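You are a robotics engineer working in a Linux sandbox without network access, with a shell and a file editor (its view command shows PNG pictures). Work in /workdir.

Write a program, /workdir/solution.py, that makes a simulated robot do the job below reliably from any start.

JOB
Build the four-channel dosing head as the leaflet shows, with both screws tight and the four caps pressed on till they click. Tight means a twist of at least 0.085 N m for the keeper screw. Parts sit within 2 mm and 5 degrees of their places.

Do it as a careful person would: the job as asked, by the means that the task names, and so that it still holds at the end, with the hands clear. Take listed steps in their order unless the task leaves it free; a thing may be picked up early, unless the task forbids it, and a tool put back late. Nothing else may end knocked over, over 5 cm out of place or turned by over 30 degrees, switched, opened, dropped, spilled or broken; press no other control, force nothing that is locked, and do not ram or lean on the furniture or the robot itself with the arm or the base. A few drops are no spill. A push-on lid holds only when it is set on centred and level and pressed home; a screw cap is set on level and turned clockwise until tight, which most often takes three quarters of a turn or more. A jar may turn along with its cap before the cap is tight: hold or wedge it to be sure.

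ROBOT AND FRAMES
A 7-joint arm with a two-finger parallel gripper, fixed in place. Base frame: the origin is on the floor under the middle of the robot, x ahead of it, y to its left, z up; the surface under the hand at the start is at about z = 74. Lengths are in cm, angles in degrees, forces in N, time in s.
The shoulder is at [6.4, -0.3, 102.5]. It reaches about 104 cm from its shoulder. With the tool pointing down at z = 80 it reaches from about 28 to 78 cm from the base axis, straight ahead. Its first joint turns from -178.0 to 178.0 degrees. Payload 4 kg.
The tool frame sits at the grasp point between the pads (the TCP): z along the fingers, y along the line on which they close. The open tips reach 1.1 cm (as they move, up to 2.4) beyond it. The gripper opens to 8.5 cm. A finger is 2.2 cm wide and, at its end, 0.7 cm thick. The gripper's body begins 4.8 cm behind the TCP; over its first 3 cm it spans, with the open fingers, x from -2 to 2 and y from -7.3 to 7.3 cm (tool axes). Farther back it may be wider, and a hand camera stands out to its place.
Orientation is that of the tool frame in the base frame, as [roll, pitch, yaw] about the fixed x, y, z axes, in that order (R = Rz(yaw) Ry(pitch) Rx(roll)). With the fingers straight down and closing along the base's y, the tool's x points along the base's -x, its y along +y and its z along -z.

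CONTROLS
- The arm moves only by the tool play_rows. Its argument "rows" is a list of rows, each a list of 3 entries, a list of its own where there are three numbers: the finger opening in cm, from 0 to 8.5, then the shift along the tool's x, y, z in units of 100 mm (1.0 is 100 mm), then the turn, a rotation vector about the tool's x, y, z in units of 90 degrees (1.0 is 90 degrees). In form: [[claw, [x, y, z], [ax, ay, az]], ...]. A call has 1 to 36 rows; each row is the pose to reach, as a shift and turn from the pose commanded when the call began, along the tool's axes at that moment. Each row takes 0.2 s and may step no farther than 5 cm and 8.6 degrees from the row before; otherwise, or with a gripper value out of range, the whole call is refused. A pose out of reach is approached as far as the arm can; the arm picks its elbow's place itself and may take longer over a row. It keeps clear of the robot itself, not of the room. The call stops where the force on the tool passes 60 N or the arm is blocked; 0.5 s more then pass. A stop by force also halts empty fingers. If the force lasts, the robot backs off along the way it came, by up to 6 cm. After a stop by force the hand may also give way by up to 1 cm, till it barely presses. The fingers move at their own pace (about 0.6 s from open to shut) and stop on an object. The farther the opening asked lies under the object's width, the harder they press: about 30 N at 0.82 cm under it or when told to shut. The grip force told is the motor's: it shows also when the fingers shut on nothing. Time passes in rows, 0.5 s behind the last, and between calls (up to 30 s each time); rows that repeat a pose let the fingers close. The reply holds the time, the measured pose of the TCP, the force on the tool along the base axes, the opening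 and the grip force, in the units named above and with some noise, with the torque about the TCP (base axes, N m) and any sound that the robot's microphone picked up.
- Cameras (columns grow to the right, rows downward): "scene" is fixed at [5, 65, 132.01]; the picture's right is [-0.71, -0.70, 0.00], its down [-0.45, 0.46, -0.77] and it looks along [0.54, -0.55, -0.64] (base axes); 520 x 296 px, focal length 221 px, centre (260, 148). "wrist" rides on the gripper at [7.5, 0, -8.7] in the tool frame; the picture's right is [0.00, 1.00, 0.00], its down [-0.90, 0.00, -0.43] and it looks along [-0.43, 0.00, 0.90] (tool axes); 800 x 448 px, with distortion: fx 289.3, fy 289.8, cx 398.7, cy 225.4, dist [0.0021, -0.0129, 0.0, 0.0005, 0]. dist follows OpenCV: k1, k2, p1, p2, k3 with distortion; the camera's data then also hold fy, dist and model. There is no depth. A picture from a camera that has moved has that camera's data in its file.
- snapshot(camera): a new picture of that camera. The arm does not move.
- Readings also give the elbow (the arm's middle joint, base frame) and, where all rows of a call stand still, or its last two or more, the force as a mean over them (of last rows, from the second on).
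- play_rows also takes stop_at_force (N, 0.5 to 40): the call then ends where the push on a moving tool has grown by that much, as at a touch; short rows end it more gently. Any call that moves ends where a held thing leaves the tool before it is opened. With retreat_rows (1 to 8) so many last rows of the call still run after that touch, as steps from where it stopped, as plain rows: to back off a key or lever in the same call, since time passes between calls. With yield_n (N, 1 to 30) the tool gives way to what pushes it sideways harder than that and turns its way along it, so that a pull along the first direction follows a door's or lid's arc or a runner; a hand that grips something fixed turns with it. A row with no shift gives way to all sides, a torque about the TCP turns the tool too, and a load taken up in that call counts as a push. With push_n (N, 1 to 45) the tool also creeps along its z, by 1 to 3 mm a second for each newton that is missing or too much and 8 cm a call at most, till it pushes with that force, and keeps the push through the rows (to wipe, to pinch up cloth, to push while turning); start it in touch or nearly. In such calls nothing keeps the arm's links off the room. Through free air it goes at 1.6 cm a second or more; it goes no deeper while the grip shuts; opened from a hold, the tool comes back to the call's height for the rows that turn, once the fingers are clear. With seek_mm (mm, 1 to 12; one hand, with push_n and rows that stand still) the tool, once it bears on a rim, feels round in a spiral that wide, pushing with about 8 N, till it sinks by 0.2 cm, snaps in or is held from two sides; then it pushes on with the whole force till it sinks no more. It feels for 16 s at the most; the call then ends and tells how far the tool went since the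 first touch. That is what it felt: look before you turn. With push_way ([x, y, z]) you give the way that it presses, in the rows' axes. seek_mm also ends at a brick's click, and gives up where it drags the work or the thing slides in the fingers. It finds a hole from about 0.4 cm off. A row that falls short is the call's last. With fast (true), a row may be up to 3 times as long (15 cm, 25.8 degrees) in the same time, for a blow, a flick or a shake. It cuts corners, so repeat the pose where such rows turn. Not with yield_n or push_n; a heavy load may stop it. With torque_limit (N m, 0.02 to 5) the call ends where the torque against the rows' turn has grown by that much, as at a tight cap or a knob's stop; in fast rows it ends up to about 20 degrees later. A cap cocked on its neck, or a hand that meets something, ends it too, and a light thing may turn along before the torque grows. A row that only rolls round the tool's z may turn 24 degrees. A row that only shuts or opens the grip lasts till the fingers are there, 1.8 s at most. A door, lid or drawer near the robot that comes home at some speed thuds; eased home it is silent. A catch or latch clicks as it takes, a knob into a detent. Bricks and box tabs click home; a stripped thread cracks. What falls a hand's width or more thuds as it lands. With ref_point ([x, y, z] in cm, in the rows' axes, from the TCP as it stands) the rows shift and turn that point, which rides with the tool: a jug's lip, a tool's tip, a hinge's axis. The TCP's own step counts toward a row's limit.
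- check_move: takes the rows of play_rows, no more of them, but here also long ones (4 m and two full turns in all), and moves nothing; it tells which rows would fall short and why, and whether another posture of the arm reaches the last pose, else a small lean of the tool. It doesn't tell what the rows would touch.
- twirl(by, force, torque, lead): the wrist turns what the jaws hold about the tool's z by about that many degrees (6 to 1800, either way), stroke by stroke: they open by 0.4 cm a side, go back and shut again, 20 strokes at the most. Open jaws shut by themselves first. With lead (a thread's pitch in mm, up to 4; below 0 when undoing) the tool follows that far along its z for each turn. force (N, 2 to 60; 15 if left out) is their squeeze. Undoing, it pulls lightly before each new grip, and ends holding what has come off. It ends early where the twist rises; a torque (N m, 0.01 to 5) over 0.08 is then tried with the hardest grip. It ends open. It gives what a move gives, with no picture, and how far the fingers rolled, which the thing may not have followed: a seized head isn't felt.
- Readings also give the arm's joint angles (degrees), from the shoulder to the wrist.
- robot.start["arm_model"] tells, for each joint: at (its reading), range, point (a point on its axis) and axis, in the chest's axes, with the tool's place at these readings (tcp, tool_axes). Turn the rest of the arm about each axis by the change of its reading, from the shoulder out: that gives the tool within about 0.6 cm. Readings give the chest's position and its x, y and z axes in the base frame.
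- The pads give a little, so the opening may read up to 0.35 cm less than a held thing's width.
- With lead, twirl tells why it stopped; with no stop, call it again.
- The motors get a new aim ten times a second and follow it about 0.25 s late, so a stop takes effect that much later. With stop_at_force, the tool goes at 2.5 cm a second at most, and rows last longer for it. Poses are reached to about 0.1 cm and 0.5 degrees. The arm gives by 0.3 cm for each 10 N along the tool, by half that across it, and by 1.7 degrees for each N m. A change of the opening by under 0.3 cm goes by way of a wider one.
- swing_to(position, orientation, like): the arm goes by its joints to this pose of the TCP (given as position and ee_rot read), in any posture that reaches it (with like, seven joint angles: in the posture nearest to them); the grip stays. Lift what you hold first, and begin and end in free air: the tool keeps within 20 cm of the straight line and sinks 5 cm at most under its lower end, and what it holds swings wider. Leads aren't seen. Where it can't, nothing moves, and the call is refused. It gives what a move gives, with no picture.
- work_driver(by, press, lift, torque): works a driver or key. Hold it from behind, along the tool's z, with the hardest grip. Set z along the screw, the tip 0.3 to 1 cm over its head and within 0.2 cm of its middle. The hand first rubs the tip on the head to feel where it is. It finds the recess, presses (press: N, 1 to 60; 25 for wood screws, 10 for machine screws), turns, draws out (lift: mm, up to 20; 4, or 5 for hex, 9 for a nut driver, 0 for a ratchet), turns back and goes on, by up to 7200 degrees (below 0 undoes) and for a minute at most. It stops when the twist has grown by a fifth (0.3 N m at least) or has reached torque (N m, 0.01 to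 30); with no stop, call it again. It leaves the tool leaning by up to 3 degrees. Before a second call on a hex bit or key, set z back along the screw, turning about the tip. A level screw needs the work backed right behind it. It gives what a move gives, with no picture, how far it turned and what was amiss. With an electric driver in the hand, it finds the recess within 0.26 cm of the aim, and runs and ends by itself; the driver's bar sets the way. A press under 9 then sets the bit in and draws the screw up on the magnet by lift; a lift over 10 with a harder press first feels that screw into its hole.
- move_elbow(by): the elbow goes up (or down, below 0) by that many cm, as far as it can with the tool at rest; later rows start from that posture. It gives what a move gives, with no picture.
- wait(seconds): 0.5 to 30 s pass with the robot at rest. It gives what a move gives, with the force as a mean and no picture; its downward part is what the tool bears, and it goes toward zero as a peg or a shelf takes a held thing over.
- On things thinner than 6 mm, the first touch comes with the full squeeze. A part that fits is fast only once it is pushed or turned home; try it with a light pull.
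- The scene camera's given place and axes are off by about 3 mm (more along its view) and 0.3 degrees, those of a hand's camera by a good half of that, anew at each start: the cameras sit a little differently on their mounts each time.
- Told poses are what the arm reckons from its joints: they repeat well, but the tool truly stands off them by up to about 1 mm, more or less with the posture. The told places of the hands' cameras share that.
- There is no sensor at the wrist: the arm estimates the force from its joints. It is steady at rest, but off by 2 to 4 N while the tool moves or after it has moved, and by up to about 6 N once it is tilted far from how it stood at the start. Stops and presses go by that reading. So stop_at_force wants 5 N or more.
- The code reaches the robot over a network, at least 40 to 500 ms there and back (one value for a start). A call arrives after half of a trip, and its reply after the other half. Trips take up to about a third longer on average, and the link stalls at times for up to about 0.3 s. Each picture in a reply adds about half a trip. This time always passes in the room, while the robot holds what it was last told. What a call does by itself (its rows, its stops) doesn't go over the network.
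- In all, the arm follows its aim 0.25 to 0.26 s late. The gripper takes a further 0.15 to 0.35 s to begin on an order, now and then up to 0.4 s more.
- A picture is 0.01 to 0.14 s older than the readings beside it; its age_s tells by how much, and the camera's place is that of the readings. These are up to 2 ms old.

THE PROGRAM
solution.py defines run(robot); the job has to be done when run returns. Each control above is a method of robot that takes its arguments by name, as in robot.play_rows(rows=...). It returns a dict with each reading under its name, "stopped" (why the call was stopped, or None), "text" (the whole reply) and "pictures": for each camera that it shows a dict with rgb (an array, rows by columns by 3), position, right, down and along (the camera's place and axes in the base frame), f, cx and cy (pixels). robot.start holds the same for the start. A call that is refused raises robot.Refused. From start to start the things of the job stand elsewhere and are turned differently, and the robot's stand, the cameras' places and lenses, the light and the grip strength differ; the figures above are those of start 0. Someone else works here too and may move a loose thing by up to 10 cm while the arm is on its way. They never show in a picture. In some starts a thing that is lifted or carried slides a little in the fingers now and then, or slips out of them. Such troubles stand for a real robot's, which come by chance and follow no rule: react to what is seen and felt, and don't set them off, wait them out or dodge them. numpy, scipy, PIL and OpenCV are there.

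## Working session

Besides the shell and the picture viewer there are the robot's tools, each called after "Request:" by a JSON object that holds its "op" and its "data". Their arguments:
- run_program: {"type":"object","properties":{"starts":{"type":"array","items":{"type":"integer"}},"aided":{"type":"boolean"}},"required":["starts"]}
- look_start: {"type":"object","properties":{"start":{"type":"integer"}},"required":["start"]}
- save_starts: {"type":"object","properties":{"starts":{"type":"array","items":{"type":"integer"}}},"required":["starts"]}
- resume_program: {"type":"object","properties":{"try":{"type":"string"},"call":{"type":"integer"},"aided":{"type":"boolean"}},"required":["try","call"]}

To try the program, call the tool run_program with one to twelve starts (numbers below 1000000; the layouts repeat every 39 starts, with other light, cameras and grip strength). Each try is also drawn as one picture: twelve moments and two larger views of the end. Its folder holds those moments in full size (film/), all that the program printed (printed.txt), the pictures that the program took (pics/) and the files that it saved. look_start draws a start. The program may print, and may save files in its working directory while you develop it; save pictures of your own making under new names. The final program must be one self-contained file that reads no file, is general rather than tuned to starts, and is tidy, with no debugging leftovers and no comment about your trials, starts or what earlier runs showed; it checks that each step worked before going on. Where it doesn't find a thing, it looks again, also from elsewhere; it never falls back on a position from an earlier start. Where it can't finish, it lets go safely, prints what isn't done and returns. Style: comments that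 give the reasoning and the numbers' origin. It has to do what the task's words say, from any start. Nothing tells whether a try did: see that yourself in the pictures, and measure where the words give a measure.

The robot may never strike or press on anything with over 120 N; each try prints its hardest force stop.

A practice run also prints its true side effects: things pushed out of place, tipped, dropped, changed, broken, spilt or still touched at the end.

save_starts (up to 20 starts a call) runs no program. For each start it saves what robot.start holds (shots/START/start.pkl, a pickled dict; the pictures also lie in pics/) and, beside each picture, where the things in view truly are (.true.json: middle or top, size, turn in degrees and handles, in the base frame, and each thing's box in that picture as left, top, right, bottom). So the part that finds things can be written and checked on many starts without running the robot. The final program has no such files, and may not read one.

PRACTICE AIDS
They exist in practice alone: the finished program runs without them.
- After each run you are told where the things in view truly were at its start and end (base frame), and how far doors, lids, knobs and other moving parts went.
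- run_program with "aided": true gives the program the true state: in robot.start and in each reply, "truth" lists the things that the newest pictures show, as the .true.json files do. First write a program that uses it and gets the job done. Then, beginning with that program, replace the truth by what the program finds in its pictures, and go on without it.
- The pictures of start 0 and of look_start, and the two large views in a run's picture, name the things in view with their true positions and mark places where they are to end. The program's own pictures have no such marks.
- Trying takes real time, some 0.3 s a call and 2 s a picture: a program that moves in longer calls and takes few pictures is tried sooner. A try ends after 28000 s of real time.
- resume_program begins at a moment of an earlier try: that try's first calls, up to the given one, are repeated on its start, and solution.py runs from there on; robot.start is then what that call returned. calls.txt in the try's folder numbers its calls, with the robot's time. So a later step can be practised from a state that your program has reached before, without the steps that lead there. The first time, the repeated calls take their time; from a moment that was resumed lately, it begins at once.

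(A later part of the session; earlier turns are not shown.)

```bash
cd /workdir; cat src/j_stray.py
```

```text
# ---------------------------------------------------------------- parts that have fallen or been moved
LEANS = range(-45, 66)   # how far the hand can lean near the bench: toward its camera's side till that would touch
DRIVER_TIP = vec(0, 0, tip_reach(DRIVER.width) - DRIVER.depth + DRIVER.length)   # in the tool frame, when it is well held
Grip = collections.namedtuple("Grip", "cost pose width opening point")   # width: what it spans; point: where it pinches


class Retriever(Handler):
    def __init__(self, robot):
        super().__init__(robot)
        self.destination = None   # where the part that is being fetched has to go
        self.may_stay = False     # whether one that has dropped right into that place is left there
        self.tried = []           # the poses in which the hand has gone for that part without getting it
        self.pushed = []          # and those from which it has pushed it
        self.driver_home = None   # how the driver stood in its holder, while it is out

    def obtain(self, kind):
        """Get a part of this kind into the fingers, held so that it can be set in upright, unless it may stay."""
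        if not self.astray and self.pick_sighted(kind):
            return
        self.astray = True
        for shift in (0, -5, 4):
            self.survey(shift)
            self.taken = []
            likely, unlikely = self.leads(kind, compare=shift == 0)
            if (any(self.retrieve(kind, lump.place, lump.way, 2) for lump in likely)
                    or shift == 0 and self.destination and self.retrieve(kind, self.destination.world(kind.blob), self.destination.yaw, 1)
                    or self.pick_sighted(kind)
                    or any(self.retrieve(kind, lump.place, lump.way, 1) for lump in unlikely)):
                self.astray = False
                return
        raise Unfinished("no %s can be found that the hand could take" % kind.name)

    def pick_sighted(self, kind):
        """Take a part that the chart shows as it came; one that has just gone from there is not looked for twice."""
        sighted = [part for part in kind.sightings(self.chart) if all(norm((part.p - p)[:2]) > 1.0 for p in self.taken)]
        return any(self.pick(kind, part) for part in sighted[:3 if self.astray else 1])

    def leads(self, kind, compare):
        """Lumps of a part's colour: those that are surely new since the reference survey, and less likely ones."""
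        chart, mounted = self.chart, self.on_stand(self.mounted)
        shares = [materials(view.rgb)[kind.material] for view in chart.views]
        new = chart.lumps([share * view.changes(old, self.bench.p[2] + 1.5) * compare
                           for share, view, old in zip(shares, chart.views, self.stock.views)])
        size = np.ptp(kind.points, axis=0).max()
        alike = [lump for lump in chart.lumps([share * view.outside(mounted) for share, view in zip(shares, chart.views)])
                 if size / 3 - 3 < lump.size < size + 1.5 and lump.place[2] < self.bench.p[2] + 3
                 and chart.open_bench[chart.cell(lump.place)] and all(norm(lump.place - other.place) > 1.0 for other in new[:3])]
        dbg("leads", [(l.place.round(1).tolist(), round(l.vote, 2)) for l in new[:4]], len(alike))  #dbg
        alltruth(kind.name)  #dbg
        # A lump that is really there mostly gets a vote of 0.75 or more; rays that cross by chance get under 0.7.
        return [lump for lump in new[:3] if lump.vote > 0.7], [lump for lump in new[:3] if lump.vote <= 0.7] + alike[:3]

    def viewpoints(self, place):
        """Poses from which the camera has a clear line to a place, from well different sides, the best first."""
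        options = []
        for zenith, azimuth, distance in itertools.product((8, 25, 42), range(0, 360, 30), (19, 24, 29)):
            line = flat(azimuth) * np.sin(np.radians(zenith)) + UP * np.cos(np.radians(zenith))
            blocked = max(0.7 - self.clearance(place + np.outer(np.arange(2.8, 16, 0.5), line)).min(), 0)
            # 15 degrees from the fingers' way is the middle of what the camera sees beside them.
            for yaw, pitch in ((azimuth + 180, 15 + zenith), (azimuth, 15 - zenith)):
                pose = camera_at(place + line * distance, yaw, pitch)
                if self.hand.reaches(pose) and self.room(pose.world(hand_points(WIDE_OPEN))) > 2.0:
                    options.append((4 * blocked + zenith / 100 + distance / 30 + abs(pitch) / 150, line, pose))
        while options:
            _, taken, pose = min(options, key=lambda option: option[0])
            options = [option for option in options if angle(option[1], taken) > 28]
            yield pose

    def examine(self, kind, place, way, rounds):
        """Look closely at a place, from three sides a round; returns the frame of the part that lies there, or None."""
        hand, poses = self.hand, self.viewpoints(place)
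        hand.opening = WIDE_OPEN
        views = []
        for _ in range(rounds):
            for pose in itertools.islice(poses, 3):
                self.travel(pose)
                views.append(hand.look())
                views[-1].hide([solid for solid in self.on_stand(GANTRY + self.mounted) if solid[:, 2].max() > place[2] + 1])
            if len(views) > 1:
                match, part = self.recognise(kind, views[-3:], place, way)
                dbg("examined", round(match, 2), len(views[-3:]), part.p, part.R[:, 2], np.array([f[0] for f in self.families]))  #dbg
                truth(kind.name, part)  #dbg
                if match > kind.least_match:
                    return kind.settled(views, part)
        return None

    def recognise(self, kind, views, place, way):
        """The pose in which a part best explains pictures of a place, as (share of its outline that agrees, frame)."""
        near, corners = np.arange(-1.5, 1.51, 0.3), np.concatenate(kind.solids)
        floors = set(self.floor_under(place + grid((-1, 1), (-1, 1), (0,))))

        def there(attitudes):
            return [Frame(place - R @ kind.blob, R) for R in attitudes]

        on_floor = [Frame(at_height(part.p, z - (corners @ part.R.T)[:, 2].min()), part.R)
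                    for part in there(kind.lyings(way)) for z in floors]
        found = []
        # Any pose at all fits a little better than the true one with fewer freedoms; the handicap makes up for that.
        for frames, heights, shape, shifts, turns, handicap in (
                (there(kind.uprights(way)), np.arange(-1.2, 1.21, 0.3), kind.shape, (0.3, 0.3, 0.3), (0, 0, 6), 0),
                (on_floor, [0], kind.whole_shape, (0.3, 0.3, 0.02), (0.5, 0.5, 6), 0),
                (there(kind.leanings(way)), (-1.0, -0.6, -0.2, 0.2), kind.whole_shape, (0.3, 0.3, 0.3), (6, 6, 6), 0.08)):
            ranked = search(views, frames, grid(near, near, heights), shape)
            unlike_the_best = [part for part in ranked if norm(rotvec(part.R.T @ ranked[0].R)) > 60]
            for part in ranked[:1] + unlike_the_best[:1]:
                if kind.along == 0:   # a slab's lump may be any piece of it
                    part = search(views, [part @ Frame([x, 0, 0]) for x in np.arange(-8, 8.1, 0.25)], np.zeros((1, 3)), shape)[0]
                axes = np.abs(part.R.T)
                part = fit(views, part, shape, np.r_[axes @ shifts, axes @ turns * [1, 1, not kind.round]], (0.5, 0.25, 0.12))[0]
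                sunk = part.world(corners)[:, 2].min() < self.bench.p[2] - 0.5
                mounted = np.mean(self.stand_clearance(part.world(kind.core)) < 0) > 0.5   # that is another part
                found.append((0.0 if sunk or mounted else kind.match(views, part, shape) - handicap, part))
        self.families = found  #dbg
        return max(found, key=lambda guess: guess[0])

    def rated(self, part, point, R, at, width, cost):
        """The grip that has a part's point at a place between the pads; None if it is out of reach or has no room."""
        pose = Frame(part.world(point) - R @ at, R)
        if width + MARGIN > WIDE_OPEN or not self.hand.reaches(pose):
            return None
        fingers = pose.world(finger_points(round(width, 1)))
        lift = max(self.floor_under(part.world(point)) + 0.08 - fingers[:, 2].min(), 0)
        lift += next((z for z in (0, 0.15, 0.3) if self.stand_clearance(fingers + UP * (lift + z)).min() > 0.05), 0)
        pose = pose.shifted(UP * lift)
        # In a tight place the fingers open just wide enough for the pictures' error.
        for margin, risk in ((MARGIN, 0), (0.6, 2)):
            crowding = self.crowding(pose, width + margin)
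            if crowding < TOO_TIGHT:
                return Grip(cost + crowding + risk + 4 * self.was_tried(pose), pose, width, width + margin, point)
        return None

    def was_tried(self, pose):
        """Whether the hand has been within 1.5 cm and 26 degrees of this pose in vain."""
        return any(norm(pose.p - old.p) < 1.5 and np.trace(pose.R.T @ old.R) > 2.8 for old in self.tried + self.pushed)

    def way_in(self, grip):
        """The way back from just over a grip, along the fingers or straight up, to where the hand can come down."""
        ways = [-grip.pose.R[:, 2] * distance for distance in (3, 6, 9, 12)] + [UP * 3]
        return self.way_out(grip.pose.shifted(UP * 0.8), hand_points(grip.opening), ways)

    def first_feasible(self, grips):
        return next((grip for grip in sorted(filter(None, grips), key=lambda grip: grip.cost) if self.way_in(grip)[1] > 0.1), None)

    def righting_grip(self, kind, part):
        """A grip on a lying part's head, leaning toward its tip: it then takes a moderate lean to hold it upright."""
        axis, grips = part.R[:, 2], []
        across = unit(np.cross(axis, UP))
        width = np.ptp(kind.head[0] @ part.R.T @ across)
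        for pitch in range(kind.least_pitch, 85, 4):
            R = shortest_turn(unit(at_height(axis, 0)), axis) @ tool_down(heading(-axis), pitch)
            # The axis leaves the pads through their end, as far up it as lets their low corner clear the floor.
            at = vec((kind.width / 2 - 0.05) / np.sin(np.radians(pitch)) - HALF_PAD, 0, tip_reach(width))
            grips.append(self.rated(part, -UP * kind.pinch, R, at, width, abs(pitch - 57) / 10))
        return self.first_feasible(grips)

    def shifting_grip(self, kind, part):
        """Any grip by which a fallen part can be got out and laid down elsewhere; a plain one if there is room."""
        axis = part.R[:, kind.along]
        pitches = (-30, -24, -18, -12, 0, 12, 25, 40, 50, 57, 64, 70)

        def grips(rolls, offsets):
            for (rank, point), yaw, pitch, roll in itertools.product(enumerate(kind.holds), range(0, 360, 10), pitches, rolls):
                R = spin(heading(axis) + yaw) @ turn([roll, 0, 0]) @ tool_down(0, pitch)
                skew = np.degrees(np.arcsin(min(abs(R[:, 1] @ axis), 1)))
                # The closing pads swing a skew part into line; a short one may also be taken end to end.
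                if skew <= kind.most_skew:
                    # The point lies on the pads' level chord 0.7 cm above their low corner, offset from its middle.
                    sin, cos = np.sin(np.radians(abs(pitch) + 0.01)), np.cos(np.radians(pitch))
                    first, last = -0.7 * sin / cos, min(0.7 * cos / sin, (2 * HALF_PAD - 0.7 * sin) / cos)
                    for along in (first + last) / 2 + np.multiply(offsets, last - first):
                        x, z = np.copysign(1, pitch) * (along * cos + 0.7 * sin - HALF_PAD), along * sin - 0.7 * cos
                        spanned = (kind.points - point) @ part.R.T @ R + [x, 0, z]
                        width = 2 * np.abs(spanned[(np.abs(spanned[:, 0]) < HALF_PAD + 0.3) & (spanned[:, 2] < 0.5), 1]).max()
                        cost = ((skew if kind.long else min(skew, 100 - skew)) / 25) ** 2 + abs(pitch) / 40 + abs(roll) / 10 + min(rank, 2)
                        # A part that stands on its head has to be tipped over by a change of the hand's lean.
                        cost += (axis[2] < -0.9) * max(90 - max(pitch - LEANS[0], LEANS[-1] - pitch), 0) / 8
                        if not ((spanned[:, 2] < -6.0) & (np.abs(spanned[:, 0] - 3) < 8)).any():   # the palm and the camera
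                            yield self.rated(part, point, R, vec(x, 0, z + tip_reach(width)), width, cost)

        return self.first_feasible(grips([0], [0])) or self.first_feasible(grips([0, -12, 12], [0, -0.27, 0.27]))

    def snatch(self, kind, part, grip):
        """Take a fallen part, and draw it out from under whatever is over it."""
        hand, way = self.hand, self.way_in(grip)[0]
        dbg("snatch", round(grip.cost, 2), yaw_and_lean(grip.pose.R), round(grip.width, 2), grip.point, way, np.round(hand.posture(grip.pose)))  #dbg
        self.tried.append(grip.pose)
        hand.opening = grip.opening
        self.travel(grip.pose.shifted(UP * 0.8 + way))
        if hand.feel(grip.pose.p + UP * 0.8 - hand.pose.p, 0.3, 9):
            raise Trouble("something is in the way of the fingers")
        # The floor is felt for, as the part's height is known less well; the tips reach farther as they shut.
        growth = (tip_reach(kind.width if grip.width < 5.5 else grip.width) - tip_reach(hand.opening)) * -grip.pose.R[2, 2]
        if hand.feel(grip.pose.p - UP * (0.35 + growth) - hand.pose.p, 0.08, 5):
            hand.rise(0.12 + growth)
            dbg("touched", hand.pose.p - grip.pose.p)  #dbg
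            if hand.pose.p[2] - grip.pose.p[2] > 0.65:
                raise Trouble("the fingers do not get down beside the %s" % kind.name)
            part = part.shifted(UP * np.clip(hand.pose.p[2] - grip.pose.p[2], -0.4, 0.1))
        if not self.take_hold(kind, part, grip.point):
            hand.open(grip.opening)
            raise Trouble("the fingers missed the %s" % kind.name)
        self.tried.pop()
        dbg("snatched", hand.gap, hand.reply["ft_force"])  #dbg
        hand.rise(0.7, 0.3)
        back = -flat(yaw_and_lean(hand.pose.R)[0])
        ways = [UP, way] + [turned @ back * distance for turned in map(spin, (0, 45, -45, 180)) for distance in (3, 6, 9)]
        hand.feel(self.way_out(hand.pose, self.probes(), ways)[0], 0.3, 12)
        truth(kind.name, hand.pose @ self.held, look=True)  #dbg

    def tightness(self, kind, part):
        """The crowding of the plainest grip on a part, were it lying on the floor."""
        yaw = heading(part.R[:, kind.along])
        places = [at_height(p, self.floor_under(p) + 0.1 + tip_reach(kind.width)) for p in part.world(kind.holds)]
        return min(self.crowding(Frame(p, tool_down(yaw + turned)), kind.width + MARGIN) for p in places for turned in (0, 180))

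    def shifts_to_room(self, kind, part, enough):
        """Free ways to shift a part to less than enough tightness, as (way, length), the best first."""
        points, shifts = part.world(kind.points), []
        # The chart's outlines are some 0.4 cm too wide, so a part may seem to be sunk in what it lies against.
        sunk = np.mean(self.clearance(points + UP * 0.4) < -0.1)
        for way in map(flat, heading(part.R[:, kind.along]) + np.arange(0, 360, 15)):
            for length in (1.5, 3, 4.5, 6, 8, 10, 12, 15):
                there = points + way * length
                if np.mean(self.clearance(there + UP * 0.4) < -0.1) > sunk + 0.03 or self.chart.brink[self.chart.cell(there)].any():
                    break
                tightness = self.tightness(kind, part.shifted(way * length))
                glancing = kind.long * (way @ part.R[:, 2]) ** 2   # a rod that is pushed end-on mostly swerves
                if tightness < enough:
                    shifts.append((np.log(tightness + 1) + length / 20 + 1.5 * glancing, way, length))
                if self.floor_under(there.mean(0) - way * 1.5) < self.floor_under(points.mean(0)):
                    break   # it has dropped off the stand's base
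        return [(way, length) for _, way, length in sorted(shifts, key=lambda shift: shift[0])]

    def best_push(self, kind, part, enough):
        """A way to make such a shift with the driver's shaft, as (the tool's first pose, the shift), or None."""
        points, shaft = part.world(kind.points), np.outer(np.arange(0, 7.5, 0.3), UP)
        leans = [turn(flat(side) * lean) for lean in (0, 12, 24, 35, 45) for side in range(0, 360, 30 if lean else 360)]
        for (way, length), aside, point, lean in itertools.product(
                self.shifts_to_room(kind, part, enough), (0, 0.55, -0.55), part.world(kind.holds), leans):
            tip = at_height(point, max(self.floor_under(point) + 0.3, point[2] - 0.45)) + aside * np.cross(way, UP)
            line = tip + shaft @ lean.T
            # The shaft, 0.23 cm in radius, starts 0.35 cm behind the first of the part that lies in its way.
            apart = line[:8, None] - points
            ahead = apart @ way
            met = (apart ** 2).sum(-1) - ahead ** 2 < 0.33 ** 2
            line = line - way * (ahead[met].max(initial=-99) + 0.58)
            steps = np.outer(np.linspace(0, length, 2 + int(length / 0.5)), way)
            swept = (line + steps[:, None]).reshape(-1, 3)
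            if (not met.any() or (self.floor_under(swept) > swept[:, 2]).any() or self.chart.clearance(swept).min() < 0
                    or self.stand_clearance(swept + UP * 0.3).min() < 0.45):
                continue
            for R in (lean @ tool_down(yaw) for yaw in range(0, 360, 30)):
                start = Frame(line[0] - R @ DRIVER_TIP, R)
                poses = [start.shifted(step) for step in steps[::3]] + [start.shifted(steps[i] - R[:, 2] * 9) for i in (0, -1)]
                if not self.was_tried(start) and all(self.hand.reaches(q) and self.crowding(q, DRIVER.width) < 3 for q in poses):
                    return start, way * length
        return None

    def fish(self, start, shift):
        """Push a part with the driver, which goes in and out along its shaft. Returns False if the driver is not at hand."""
        hand, back = self.hand, -9 * start.R[:, 2]
        dbg("fish", self.bench.local(start.world(DRIVER_TIP)), shift @ self.bench.R, yaw_and_lean(start.R), np.round(hand.posture(start)))  #dbg
        if not self.pick_sighted(DRIVER):
            return False
        self.driver_home = self.source
        self.pushed.append(start)
        self.inspect_driver(Frame(start.p, tool_down(hand.bearing(start.p))))
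        start = start.shifted(start.R @ (DRIVER_TIP - self.held.world(DRIVER.tip)))
        self.travel(start.shifted(back))
        hand.land(start.shifted(back * 0.9), DRIVER_TIP, 0.1)
        hand.feel(start.p - hand.pose.p, 0.2, 5)
        dbg("fish in", hand.pose.p - start.p, hand.reply["ft_force"])  #dbg
        hand.feel(shift, 0.2, 6.5)
        dbg("fished", hand.pose.p - start.p - shift, hand.reply["ft_force"])  #dbg
        hand.feel(back, 0.5, 12)
        return True

    def free_place(self, rise, usable):
        """The nearest open spot where the held part can be put down with its long axis so far above level."""
        hand, kind, chart = self.hand, self.kind, self.chart

        def misfit(pitch):
            return abs(90 - angle(tool_down(0, pitch) @ self.held.R[:, kind.along], UP) - rise) + abs(pitch) / 100

        # A slab that was taken on its edge is let go leaning by more than the 23 degrees at which it topples.
        on_edge = kind.along == 0 and abs(self.held.R[1, 2]) > 0.7
        attitude = turn([32 * on_edge, 0, 0]) @ tool_down(0, min(LEANS, key=misfit)) @ self.held.R
        spots = [p for p in chart.points[::12, ::12].reshape(-1, 3) if chart.elbow_room[chart.cell(p)] > 3.5]
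        for spot in sorted(spots, key=lambda p: norm(p - hand.pose.p) - 2 * min(chart.elbow_room[chart.cell(p)], 8)):
            for yaw in sorted(range(0, 360, 20), key=lambda yaw: abs(wrap(yaw))):
                R = spin(yaw_and_lean(hand.pose.R)[0] + yaw) @ attitude
                part = Frame(spot - UP * (kind.points @ R.T)[:, 2].min(), R)
                pose = self.pose_for(part)
                if (chart.elbow_room[chart.cell(part.world(kind.points))].min() > 2 and hand.reaches(pose) and hand.posture(pose)[1] < 72
                        and hand.reaches(pose.shifted(UP * 5)) and self.crowding(pose, hand.gap + MARGIN) < 4 + 4 * on_edge and usable(part)):
                    dbg("free place", self.bench.local(part.p), np.round(hand.posture(pose)))  #dbg
                    return part
        raise Trouble("there is no room to put the %s down" % kind.name)

    def laid_flat(self, kind, part):
        """How a part comes to lie that is let go on its side."""
        R = lying(heading(part.R[:, 2]), kind.rise)
        return Frame(at_height(part.p, self.floor_under(part.p) - (kind.points @ R.T)[:, 2].min()), R)

    def lay_aside(self, standing):
        """Put the held part down on open bench, standing or lying, where it can be taken anew."""
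        hand, kind = self.hand, self.kind
        if standing or kind.along == 0:
            place = self.free_place(90 * (kind.along == 2), lambda part: hand.reaches(Frame(part.p + UP * 8, tool_down(hand.bearing(part.p)))))
        else:
            place = self.free_place(kind.rise, lambda part: self.can_be_righted(kind, self.laid_flat(kind, part)))
        self.travel(self.pose_for(place).shifted(UP * 1.8))
        hand.feel(-UP * 2.3, 0.08, 5)
        dbg("set down", hand.pose.p - self.pose_for(place).p, hand.reply["stopped"])  #dbg
        truth(kind.name, hand.pose @ self.held, look=True)  #dbg
        self.release(hand.gap)
        return place

    def can_be_righted(self, kind, part):
        """A righting grip; for a long part, one in which it can go straight to its place."""
        grip = self.righting_grip(kind, part)
        if grip and kind.long and self.destination:
            if self.best_yaw(kind, grip.pose.inverse() @ part, self.destination, range(0, 360, 10))[1] > TOO_TIGHT:
                return None
        return grip

    def in_place(self, kind, part):
        off = self.destination.local(part.p)
        square = kind.round or abs(part.R[:, 0] @ self.destination.R[:, 1]) < 0.03
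        return kind.is_upright(part) and square and norm(off[:2]) < 0.3 and abs(off[2]) < max(kind.shortfall, 0.8)

    def fallen_grip(self, kind, part, either_end):
        """How to take a fallen part, as (the part, a grip or None, whether the grip stands it up)."""
        lies = kind.along == 2 and abs(part.R[2, 2]) < 0.9
        ends = [part] + [kind.reversed(part)] * either_end if lies else []
        righting = next(((end, grip, True) for end in ends for grip in [self.can_be_righted(kind, end)] if grip), None)
        # That grip pinches the very end of the head, which takes a firm floor under the part.
        corners = part.world(np.concatenate(kind.solids))
        head = corners[:len(kind.head[0])]
        if righting and (head[:, 2] - self.floor_under(head)).min() < 0.4:
            return righting
        shifting = self.shifting_grip(kind, part)
        return righting if righting and not shifting else (part, shifting, False)

    def retrieve(self, kind, place, way, rounds):
        """Take up the part at a place, however it lies. Returns False if none is there, or none that can be taken.

        A long part is held so that it can go in as it is; any other is first stood on the bench."""
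        part = self.examine(kind, place, way, rounds)
        if part is None:
            return False
        if self.may_stay and self.in_place(kind, part):
            return True
        for turns in range(7):
            upright = kind.is_upright(part)
            if upright and self.pick(kind, self.resting(kind, part)):
                return True
            if upright and kind.long:
                break
            self.chart.forget(part.world(kind.points), self.stock)
            # A lying cap shows nothing of which end is open; that is seen once it stands.
            part, grip, righting = self.fallen_grip(kind, part, either_end=kind is CAP and turns == 0)
            # Grips that cost over 6 hold only half of the time, so a push comes first; what has failed counts against itself.
            if kind is not DRIVER and not (grip and grip.cost + 2 * (len(self.tried) - len(self.pushed)) < 6):
                push = self.best_push(kind, part, min(self.tightness(kind, part) - 3, 5) if grip else np.inf)
                if push and self.fish(*push):
                    raise Trouble("the %s first had to be pushed out of a tight place" % kind.name)
            if grip is None:
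                break
            self.snatch(kind, part, grip)
            if righting and kind.long:
                return True
            place = self.lay_aside(standing=righting or upright)
            part = self.examine(kind, place.world(kind.blob), place.yaw, 2)
            if part is None:
                raise Trouble("the %s is not where it was put" % kind.name)
            if kind is CAP and max(abs(part.R[2, 2]), abs(place.R[2, 2])) < 0.7 and part.R[:, 2] @ place.R[:, 2] < 0:
                part = kind.reversed(part)
        if turns:
            raise Trouble("the %s could not be set right" % kind.name)
        return False
```

```bash
cd /workdir; cat src/i_handle.py src/h_cell.py
```

```text
# ---------------------------------------------------------------- picking up and putting down
MARGIN = 1.2      # the fingers open this much wider than what they take or leave
TOO_TIGHT = 8.0   # the crowding of a hand whose body is 0.6 cm from something


class Handler(Cell):
    def __init__(self, robot):
        super().__init__(robot)
        self.source = None  # where the last upright part was taken from
        self.sure = False   # whether the held part was taken standing, which places it best in the fingers
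        self.taken = []     # the places that have been emptied since the last survey
        self.astray = False   # whether a part may be somewhere else than the chart has it

    def grasp_pose(self, kind, part, yaw, pitch, offset):
        """The tool's pose for a grip given in the part's frame, and how far it had to be raised to clear the floor."""
        R = part.R @ tool_down(yaw, pitch)
        # The pads square a slab that is rolled by up to 11 degrees against them, so the hand can stay more level.
        R = R @ turn([-np.clip(np.degrees(np.arcsin(R[2, 1])), -8, 8) * np.sign(R[2, 2]), 0, 0])
        depth = min(kind.depth, kind.floor - HALF_PAD * abs(np.sin(np.radians(pitch))))   # a leaning tip dips with one corner
        tips = part.world([offset, 0, -depth])
        lowest = tips[2] - np.abs(R[2, :2]) @ [HALF_PAD, (kind.width + MARGIN) / 2 + 0.7]
        raised = max(self.floor_under(tips) + 0.03 - lowest, 0)
        return Frame(tips + UP * raised - R[:, 2] * tip_reach(kind.width), R), raised

    def choose_grip(self, kind, part):
        """The grip that the arm reaches, with the most room round the hand and the least lean."""
        hand, costs = self.hand, {}
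        for yaw, pitch, offset in itertools.product(range(0, 360, 10 if kind.round else 180), kind.pitches, kind.offsets):
            pose, raised = self.grasp_pose(kind, part, yaw, pitch, offset)
            over_rod = pitch > 15 and offset * flat(yaw)[0] < 0   # on the stand, such a hand would lean onto a rod
            if hand.reaches(pose) and hand.reaches(pose.shifted(UP * max(kind.stroke + 1, 4))) and not over_rod:
                costs[yaw, pitch, offset] = (self.crowding(pose, kind.width + MARGIN) + 10 * raised + (pitch / 12) ** 2
                                             + abs(offset) / 2 + (hand.posture(pose)[6] / 150) ** 2)
        grip = min(costs, key=costs.get, default=None)
        dbg("grip", grip, costs.get(grip))  #dbg
        return grip if grip and self.room(self.grasp_pose(kind, part, *grip)[0].world(body_points(3.0))) > 0 else None

    def overlook(self, part, grasp):
        """A pose near the grasp from which the camera looks straight down on the part."""
        aside, probes = at_height(part.p - grasp.world(CAMERA), 0), self.probes()
        for height in range(6, 24, 2):
            pose = self.hand.within_reach(grasp.shifted(aside + UP * height))
            if all(self.room(q.world(probes)) > 1.5 for q in straight(pose, grasp.shifted(UP * height), 2.0) + [pose]):
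                break
        return pose

    def resting(self, kind, part):
        """Two pictures give a height to 0.3 cm only; a level part that is so near a known support rests on it."""
        floor = self.floor_under(part.p)
        for z in np.add(kind.rest, [floor] if floor > self.bench.p[2] else [floor, floor + REST_HEIGHT]):
            if abs(part.p[2] - z) < 0.45 and angle(part.R[:, 2], UP) < 6 and abs(part.R[2, 0]) < 0.02:
                return Frame(at_height(part.p, z), spin(part.yaw))
        return part

    def take_hold(self, kind, part, point):
        """Shut the fingers on a point of a part; they centre it and square the part to their pads."""
        held = self.hand.pose.inverse() @ part
        R = held.R @ spin(heading(held.R[1]) - 90) if kind.round else held.R
        pinched = held.world(point) * [1, 0, 1]
        across = np.abs(R[1, :2 if kind.long else 3]).argmax()
        R = shortest_turn(R[:, across], vec(0, np.sign(R[1, across]), 0)) @ R
        self.kind, self.held, self.sure = kind, Frame(pinched - R @ point, R), False
        if not self.astray:   # what it has hidden so far is not new
            for view in self.stock.views:
                view.hide([part.world(solid) for solid in kind.solids])
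        return self.hand.grip()

    def pick(self, kind, part):
        """Measure an upright part from close by and take it. Returns False if it is not there like that."""
        hand = self.hand
        self.chart.forget(part.world(kind.points))
        self.taken.append(part.p)
        grip = self.choose_grip(kind, part)
        if grip is None:
            return False
        hand.opening = kind.width + MARGIN
        self.travel(self.overlook(part, self.grasp_pose(kind, part, *grip)[0]))
        above = hand.look()
        part, agree = fit([above], part, kind.shape, kind.slack, kind.reaches)
        dbg("above", round(agree, 2), part.p, rotvec(part.R).round(1), "INVERTED" * int(kind.upside_down([above], part)))  #dbg
        if agree < GOOD_FIT or kind.upside_down([above], part):
            return False
        hover = self.grasp_pose(kind, part, *grip)[0].shifted(UP * (3.0 + kind.top / 2))
        over = hand.within_reach(Frame(at_height(hover.p, hand.pose.p[2]), hover.R))
        hand.follow(straight(hand.pose, over, 2.5) + straight(over, hover, 2.5) + [hover])
        near = hand.look()
        if fit([near], part, kind.shape, kind.slack, (0.3, 0.12))[1] < GOOD_FIT - 0.1:
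            dbg("not near", fit([near], part, kind.shape, kind.slack, (0.3, 0.12))[1])  #dbg
            return False
        part = self.resting(kind, fit([above, near], part, kind.shape, kind.slack, (0.3, 0.12))[0])
        truth(kind.name, part)  #dbg
        grasp = self.grasp_pose(kind, part, *grip)[0]
        hand.land(grasp.shifted(UP * (kind.depth + 0.5)), vec(0, 0, 2), 0.09)
        hand.feel(UP * (grasp.p[2] - hand.pose.p[2]), 0.15, 7)
        deep_enough = hand.pose.p[2] - grasp.p[2] < kind.depth / 2
        if not (deep_enough and self.take_hold(kind, part, vec(grip[2], 0, 0)) and -0.4 < hand.gap - kind.width < 0.4):
            dbg("bad grip", deep_enough, hand.gap)  #dbg
            self.release(kind.width)
            return False
        self.source, self.sure = hand.pose @ self.held, True
        dbg("gripped", hand.gap, self.held.p, hand.reply["ft_force"])  #dbg
        hand.rise(kind.stroke + 1.0, 1.0)
        return True

    def release(self, width):
        self.hand.open(min(width + MARGIN, WIDE_OPEN))
        self.hand.rise(4.0, 1.0)

    def best_yaw(self, kind, held, target, yaws):
        """The yaw about its own axis at which a held part is best lowered to a target, and the cost of that."""
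        hand, gap = self.hand, max(kind.width, self.hand.gap * self.hand.holding) + MARGIN

        def cost(yaw):
            pose = target @ Frame([0, 0, 0], spin(yaw)) @ held.inverse()
            if not (hand.reaches(pose) and hand.reaches(pose.shifted(UP * (kind.stroke + 2)))):
                return np.inf
            return max(self.crowding(pose.shifted(UP * z), gap) for z in (0, 3, 6)) + 0.3 * (hand.posture(pose)[6] / 150) ** 2

        return min((cost(yaw), yaw) for yaw in yaws)[::-1]

    def pose_for(self, target):
        return target @ self.held.inverse()

    def lower(self, target):
        """Feel the held part down into a place. Returns whether it got there; if not, it is drawn out again."""
        hand, kind, goal = self.hand, self.kind, self.pose_for(target)
        along_pads = unit(np.cross(goal.R[:, 1], UP))

        def short():
            return hand.pose.p[2] - goal.p[2]

        def home():
            return short() < kind.shortfall or hand.clicked

        def poke(aside):
            if short() < kind.stroke + 0.6:
                hand.rise(kind.stroke + 0.8 - short(), 0.5)
            hand.land(goal.shifted(UP * (kind.stroke + 0.8) + along_pads * aside), self.held.world([0, 0, -kind.length]))
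            # The edges that it may catch on come within the first 2.8 cm, so that stretch goes slowly.
            if not hand.feel(-UP * min(short() + 0.3, 2.8), 0.08, 6) and short() > 0.3:
                hand.feel(-UP * (short() + 0.3), 0.16, 6)
            dbg("down", round(short(), 2), bool(hand.reply["stopped"]), aside)  #dbg
            return short()

        # The pads centre a part across them but not along them. Feeling round on a flat rim would swing a long
        # part in the fingers, so one that is not surely placed is first tried at a few places along them.
        hand.clicked = False
        left = {aside: poke(aside) for aside in (0, 0.27, -0.27, 0.54, -0.54, 0.81, -0.81)[:1 if self.sure else 5 + 2 * kind.long] if not home()}
        if len(left) > 1 and not home():
            poke(np.mean([aside for aside in left if left[aside] < min(left.values()) + 0.15]))
        for _ in range(2):
            if not home():
                hand.play([hand.pose] * 3, push_n=8, seek_mm=3, push_way=(-hand.pose.R[2]).tolist())
                dbg("seek", round(short(), 2))  #dbg
                hand.feel(-UP * max(short() + 0.3, 0.1), 0.12, 7)
                dbg("down", round(short(), 2), bool(hand.reply["stopped"]))  #dbg
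        if home():
            return True
        hand.rise(kind.stroke + 1.5 - short(), 0.5)
        self.sure = False
        return False

    def inspect_driver(self, goal):
        """Hold the driver over bare wood, turned as for the goal, and measure where its tip is in the fingers.

        Returns whether the tip itself showed: the handle hides it once the driver has slid or swung a little."""
        hand, R = self.hand, goal.R
        probes, eye = self.probes() @ R.T, R @ CAMERA
        end = self.held.world(grid((-1, 1), (-1, 1), (-1, 0, 2)) + DRIVER.tip) @ R.T
        rays = (end - eye) / np.maximum(eye[2] - end[:, 2:], 3.0)

        def clutter(p):
            behind = [p + eye + rays * (p[2] + eye[2] - self.bench.p[2] - h) for h in (0.3, 2, 4)]
            return (10 * np.maximum(2.0 - self.clearance(np.concatenate(behind)), 0).mean()
                    - 10 * self.chart.bare[self.chart.cell(behind[0])].mean() + (norm(p - hand.pose.p) + norm(p - goal.p) + p[2]) / 25)

        # The spots keep away from the bench's front edge.
        spots = self.bench.world(grid(range(-30, 31, 3), range(0, 19, 3), np.array([6, 12, 18]) - probes[:, 2].min()))
        spot = next((p for p in sorted(spots, key=clutter) if hand.reaches(Frame(p, R)) and self.room(p + probes) > 2), None)
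        self.travel(goal.shifted(UP * (DRIVER.stroke + 4)) if spot is None else Frame(spot, R))
        view, axes = hand.look(), np.abs(self.held.R.T)
        was = self.held  #dbg
        # It may have slid or swung between the pads, but not across them; last, its shaft is fitted by itself.
        for shape, slack, reaches, least in (
                (DRIVER.whole_shape, np.r_[axes @ (0.25, 0.03, 0.25), axes @ (1, 6 if self.sure else 1.5, 1)], (0.9, 0.5, 0.25, 0.12), GOOD_FIT - 0.15),
                (DRIVER.tip_shape, (0, 0, 0, 1, 1.5, 0), (0.4, 0.2, 0.1), GOOD_FIT)):
            part, agree = fit([view], hand.pose @ self.held, shape, slack, reaches)
            if agree > least:
                self.held = hand.pose.inverse() @ part
            dbg("inspected", round(agree, 2), was.local(self.held.p), rotvec(was.R.T @ self.held.R).round(1))  #dbg
        truth(DRIVER.name, hand.pose @ self.held)  #dbg
        return agree > least


# ---------------------------------------------------------------- finding the way about the bench
TRAVEL = 17.5   # over the bench: 2 cm above the stand's rods, the highest thing but the leaflet
CARRY = 5.0     # above any small part, wherever it may have been put since the survey
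GOOD_FIT = 0.6  # the share of an outline that must lie on edges; a true fit has 0.8 or more, a false one under 0.4


class Cell:
    """The arm at its bench: where things are, and how to get about between them."""
    STEP = 0.3
    AROUND_STAND = np.moveaxis(np.mgrid[-15:15.1:STEP, -9:9.1:STEP, -9.3:10:STEP], 0, -1)

    def __init__(self, robot):
        self.hand = Hand(robot)
        self.stand = self.bench = self.chart = None
        self.stock = None              # an earlier chart, to tell what has moved
        self.mounted = []              # the solids of what is on the stand, in its frame
        self.kind = self.held = None   # what was last gripped, and its frame in the tool's
        self.stand_distance = np.inf
        self.add_to_stand([BASE] + GANTRY)

    def add_to_stand(self, solids):
        for solid in solids:
            distance = distance_from(solid, self.AROUND_STAND.reshape(-1, 3)).reshape(self.AROUND_STAND.shape[:3])
            self.stand_distance = np.minimum(self.stand_distance, distance)

    def on_stand(self, solids):
        return [self.stand.world(solid) for solid in solids]

    def floor_under(self, points):
        """The height of the bench, or of the stand's base, under points."""
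        return self.bench.p[2] + BASE_HEIGHT * (np.abs(self.stand.local(points)) < BASE.max(0))[..., :2].all(-1)

    def stand_clearance(self, points):
        cells = (self.stand.local(points) - self.AROUND_STAND[0, 0, 0]) / self.STEP
        return ndimage.map_coordinates(self.stand_distance, cells.T, order=1, mode="nearest")

    def clearance(self, points):
        """How far points are from anything that stands on the bench."""
        return np.minimum(self.stand_clearance(points), self.chart.clearance(points) if self.chart else np.inf)

    def room(self, points):
        """How near the nearest of these points comes to anything, the bench included."""
        return min(self.clearance(points).min(), points[:, 2].min() - self.bench.p[2])

    def crowding(self, pose, gap):
        """A cost for the hand in a pose: under 1 with room to spare, over TOO_TIGHT where it may touch something."""
        fingers, body = pose.world(finger_points(round(gap, 1))), pose.world(body_points(round(gap, 1)))
        return (10 * max(1.5 - self.room(body), 0) ** 2 + 60 * max(0.05 - self.stand_clearance(fingers).min(), 0)
                + 40 * (np.maximum(0.8 - self.clearance(fingers), 0) ** 2).mean())

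    def probes(self):
        """Points all over the hand and what it holds, in the tool frame."""
        hand = self.hand
        points = hand_points(max(hand.gap, hand.opening))
        return np.r_[points, self.held.world(self.kind.points)] if hand.holding else points

    def travel(self, goal):
        """Up, across with 1.5 cm to spare, and down to a pose. Parts are carried no higher than need be."""
        hand, probes = self.hand, self.probes()

        def above(pose, height):
            z = self.bench.p[2] + height - (probes @ pose.R.T)[:, 2].min()
            return hand.within_reach(Frame(at_height(pose.p, max(z, pose.p[2])), pose.R))

        for height in np.arange(CARRY if hand.holding else TRAVEL, 32, 1.5):
            start, end = above(hand.pose, height), above(goal, height)
            across = [start] + hand.arc(start, end) + [end]
            if all(self.room(q.world(probes)) > 1.5 for q in across):
                break
        hand.follow(straight(hand.pose, start, 3.0) + across + straight(end, goal, 2.5) + [goal])

    def way_out(self, pose, probes, ways):
        """Of the shifts out of a tight place, the shortest with room on it and straight up from its end; and that room."""
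        def room(way):
            shifts = [way * f for f in (0.3, 0.6, 1.0)] + [way + UP * z for z in np.arange(1.0, 16, 1.5)]
            reached = self.hand.reaches(pose.shifted(way))
            return min([0.8] + [self.clearance(pose.world(probes) + shift).min() for shift in shifts]) - 2 * (not reached)

        way = max(ways, key=lambda way: room(way) - 0.02 * norm(way))
        return way, room(way)

    def find_stand(self):
        """Sweep the bench from well above till the stand shows; returns the picture that shows it."""
        hand = self.hand
        hand.line(Frame(at_height(hand.pose.p, max(hand.pose.p[2], 108)), hand.pose.R))
        for k, (radius, bearing) in enumerate([(58, 30), (58, -10), (58, 70), (58, -50), (46, 10), (46, 50), (46, -30)]):
            pose = camera_at(at_height(hand.shoulder + radius * flat(bearing), 117), bearing, 5)
            if k == 0:
                hand.straighten(pose)
            else:
                hand.follow(hand.arc(hand.pose, pose) + [pose])
            view = hand.look()
            found = spot_stand(view)
            if found:
                stand, agree = fit([view], found[1], bare_beam_shape, (0.5, 0.5, 0, 0, 0, 2))
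                if agree > GOOD_FIT:
                    away = stand.R[:, 1] @ (stand.p - hand.shoulder) > 0
                    self.stand = stand if away else Frame(stand.p, stand.R @ spin(180))
                    self.bench = self.stand.shifted(-UP * BEAM_HEIGHT)
                    return view
        raise Trouble("the stand is nowhere to be seen")

    def calibrate(self):
        """Touch the beam for its height, and learn from pictures all round it how the camera sits on its mount."""
        hand, views = self.hand, [self.find_stand()]
        for yaw in (55, 235):
            self.travel(Frame(self.stand.p + UP * 11, tool_down(self.stand.yaw + yaw)))
            views.append(hand.look())
        self.stand = fit(views, self.stand, bare_beam_shape, (0.5, 0.5, 0.3, 0, 0, 2))[0]
        hand.open(0)
        heights = []
        for yaw in (180, 0):
            # The camera lies along the beam, as it does for most parts; it clears the rods by 2 cm.
            self.travel(Frame(self.stand.p + UP * (tip_reach(0) + 1.0), tool_down(self.stand.yaw + yaw)))
            views.append(hand.look())
            if not hand.feel(-UP * 1.8, 0.06, 5):
                raise Trouble("the beam is not where it seemed to be")
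            heights.append(hand.pose.world([0, 0, tip_reach(0)])[2])
        self.stand = Frame(at_height(self.stand.p, np.mean(heights)), self.stand.R)
        self.stand, agree = fit(views, self.stand, bare_beam_shape, (1, 1, 0, 0, 0, 2), (0.45, 0.2, 0.12), (0.2,) * 6)
        if agree < GOOD_FIT or np.ptp(heights) > 0.25:
            raise Trouble("the pictures and touches of the stand do not agree")
        self.bench = self.stand.shifted(-UP * BEAM_HEIGHT)
        hand.fix = views[0].told.inverse() @ views[0].cam
        dbg("STATE", [self.stand.p.tolist(), self.stand.yaw, hand.fix.p.tolist(), rotvec(hand.fix.R).tolist()], round(agree, 2), np.ptp(heights))  #dbg

    def survey(self, shift=0.0):
        """Chart the bench from two rows of viewpoints, 41 cm over it; shift moves the viewpoints."""
        hand, views = self.hand, []
        hand.opening = WIDE_OPEN
        for x, y in ((-4, 13), (-26, 13), (-28, -9), (-10, -9), (12, -9), (34, -9), (36, 13), (18, 13)):
            eye = self.bench.world([x + shift, y + shift, 41])
            poses = [camera_at(eye, hand.bearing(eye), pitch) for pitch in range(12, 60, 4)]
            self.travel(next((q for q in poses if hand.reaches(q)), poses[-1]))
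            views.append(hand.look())
        hand.call("move_elbow", by=30)   # the elbow strays sideways over many moves
        self.chart = Chart(views, self.bench, self.on_stand(GANTRY + self.mounted))

    def take_stock(self):
        self.survey()
        self.stock = self.chart

    def look_past_load(self):
        """A picture in which the parts on the stand and in the hand are masked."""
        view = self.hand.look()
        view.hide(self.on_stand(self.mounted))
        if self.hand.holding:
            view.hide([(self.hand.pose @ self.held).world(solid) for solid in self.kind.solids])
        return view

    def stand_from_here(self):
        """Measure the stand from where the arm now is, which takes out the arm's own error there."""
        shape = beam_shape if self.mounted else bare_beam_shape
        stand, agree = fit([self.look_past_load()], self.stand, shape, (0.2, 0.2, 0, 0, 0, 0.5), (0.3, 0.15, 0.1))
        dbg("stand", round(agree, 2), self.stand.local(stand.p), round(stand.yaw - self.stand.yaw, 2))  #dbg
        return stand if agree > GOOD_FIT else None

    def relocate_stand(self):
        """The stand is loose and may have been shifted: look for its base, from over both ends of the beam."""
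        hand, views = self.hand, []
        for side in (-1, 1):
            eye = self.stand.world([side * 5, 0, 30])
            self.travel(hand.within_reach(camera_at(eye, self.stand.yaw + 90 * (1 - side), 10)))
            views.append(self.look_past_load())
        stand, near = self.stand, np.arange(-10, 10.1, 0.4)
        for _ in range(3):   # each round sees the outline more nearly from where the camera truly is
            stand, agree = fit(views, stand, base_shape, (0.4, 0.4, 0, 0, 0, 1.5), (0.7, 0.35, 0.2))
            if agree > 0.85:
                break
            turned = [stand @ Frame([0, 0, 0], spin(yaw)) for yaw in range(-30, 31, 2)]
            stand = search(views, turned, grid(near, near, [0]), base_shape)[0]
        dbg("relocated", round(agree, 2), self.stand.local(stand.p), round(stand.yaw - self.stand.yaw, 2))  #dbg
        # The long sides alone make up 0.7 of the outline, so more must agree. A shift under 0.3 cm is taken out at each part.
        if agree > 0.85 and max(norm(stand.world([x, 0, 0]) - self.stand.world([x, 0, 0])) for x in SCREW_HOLES) > 0.3:
            self.stand = stand
```

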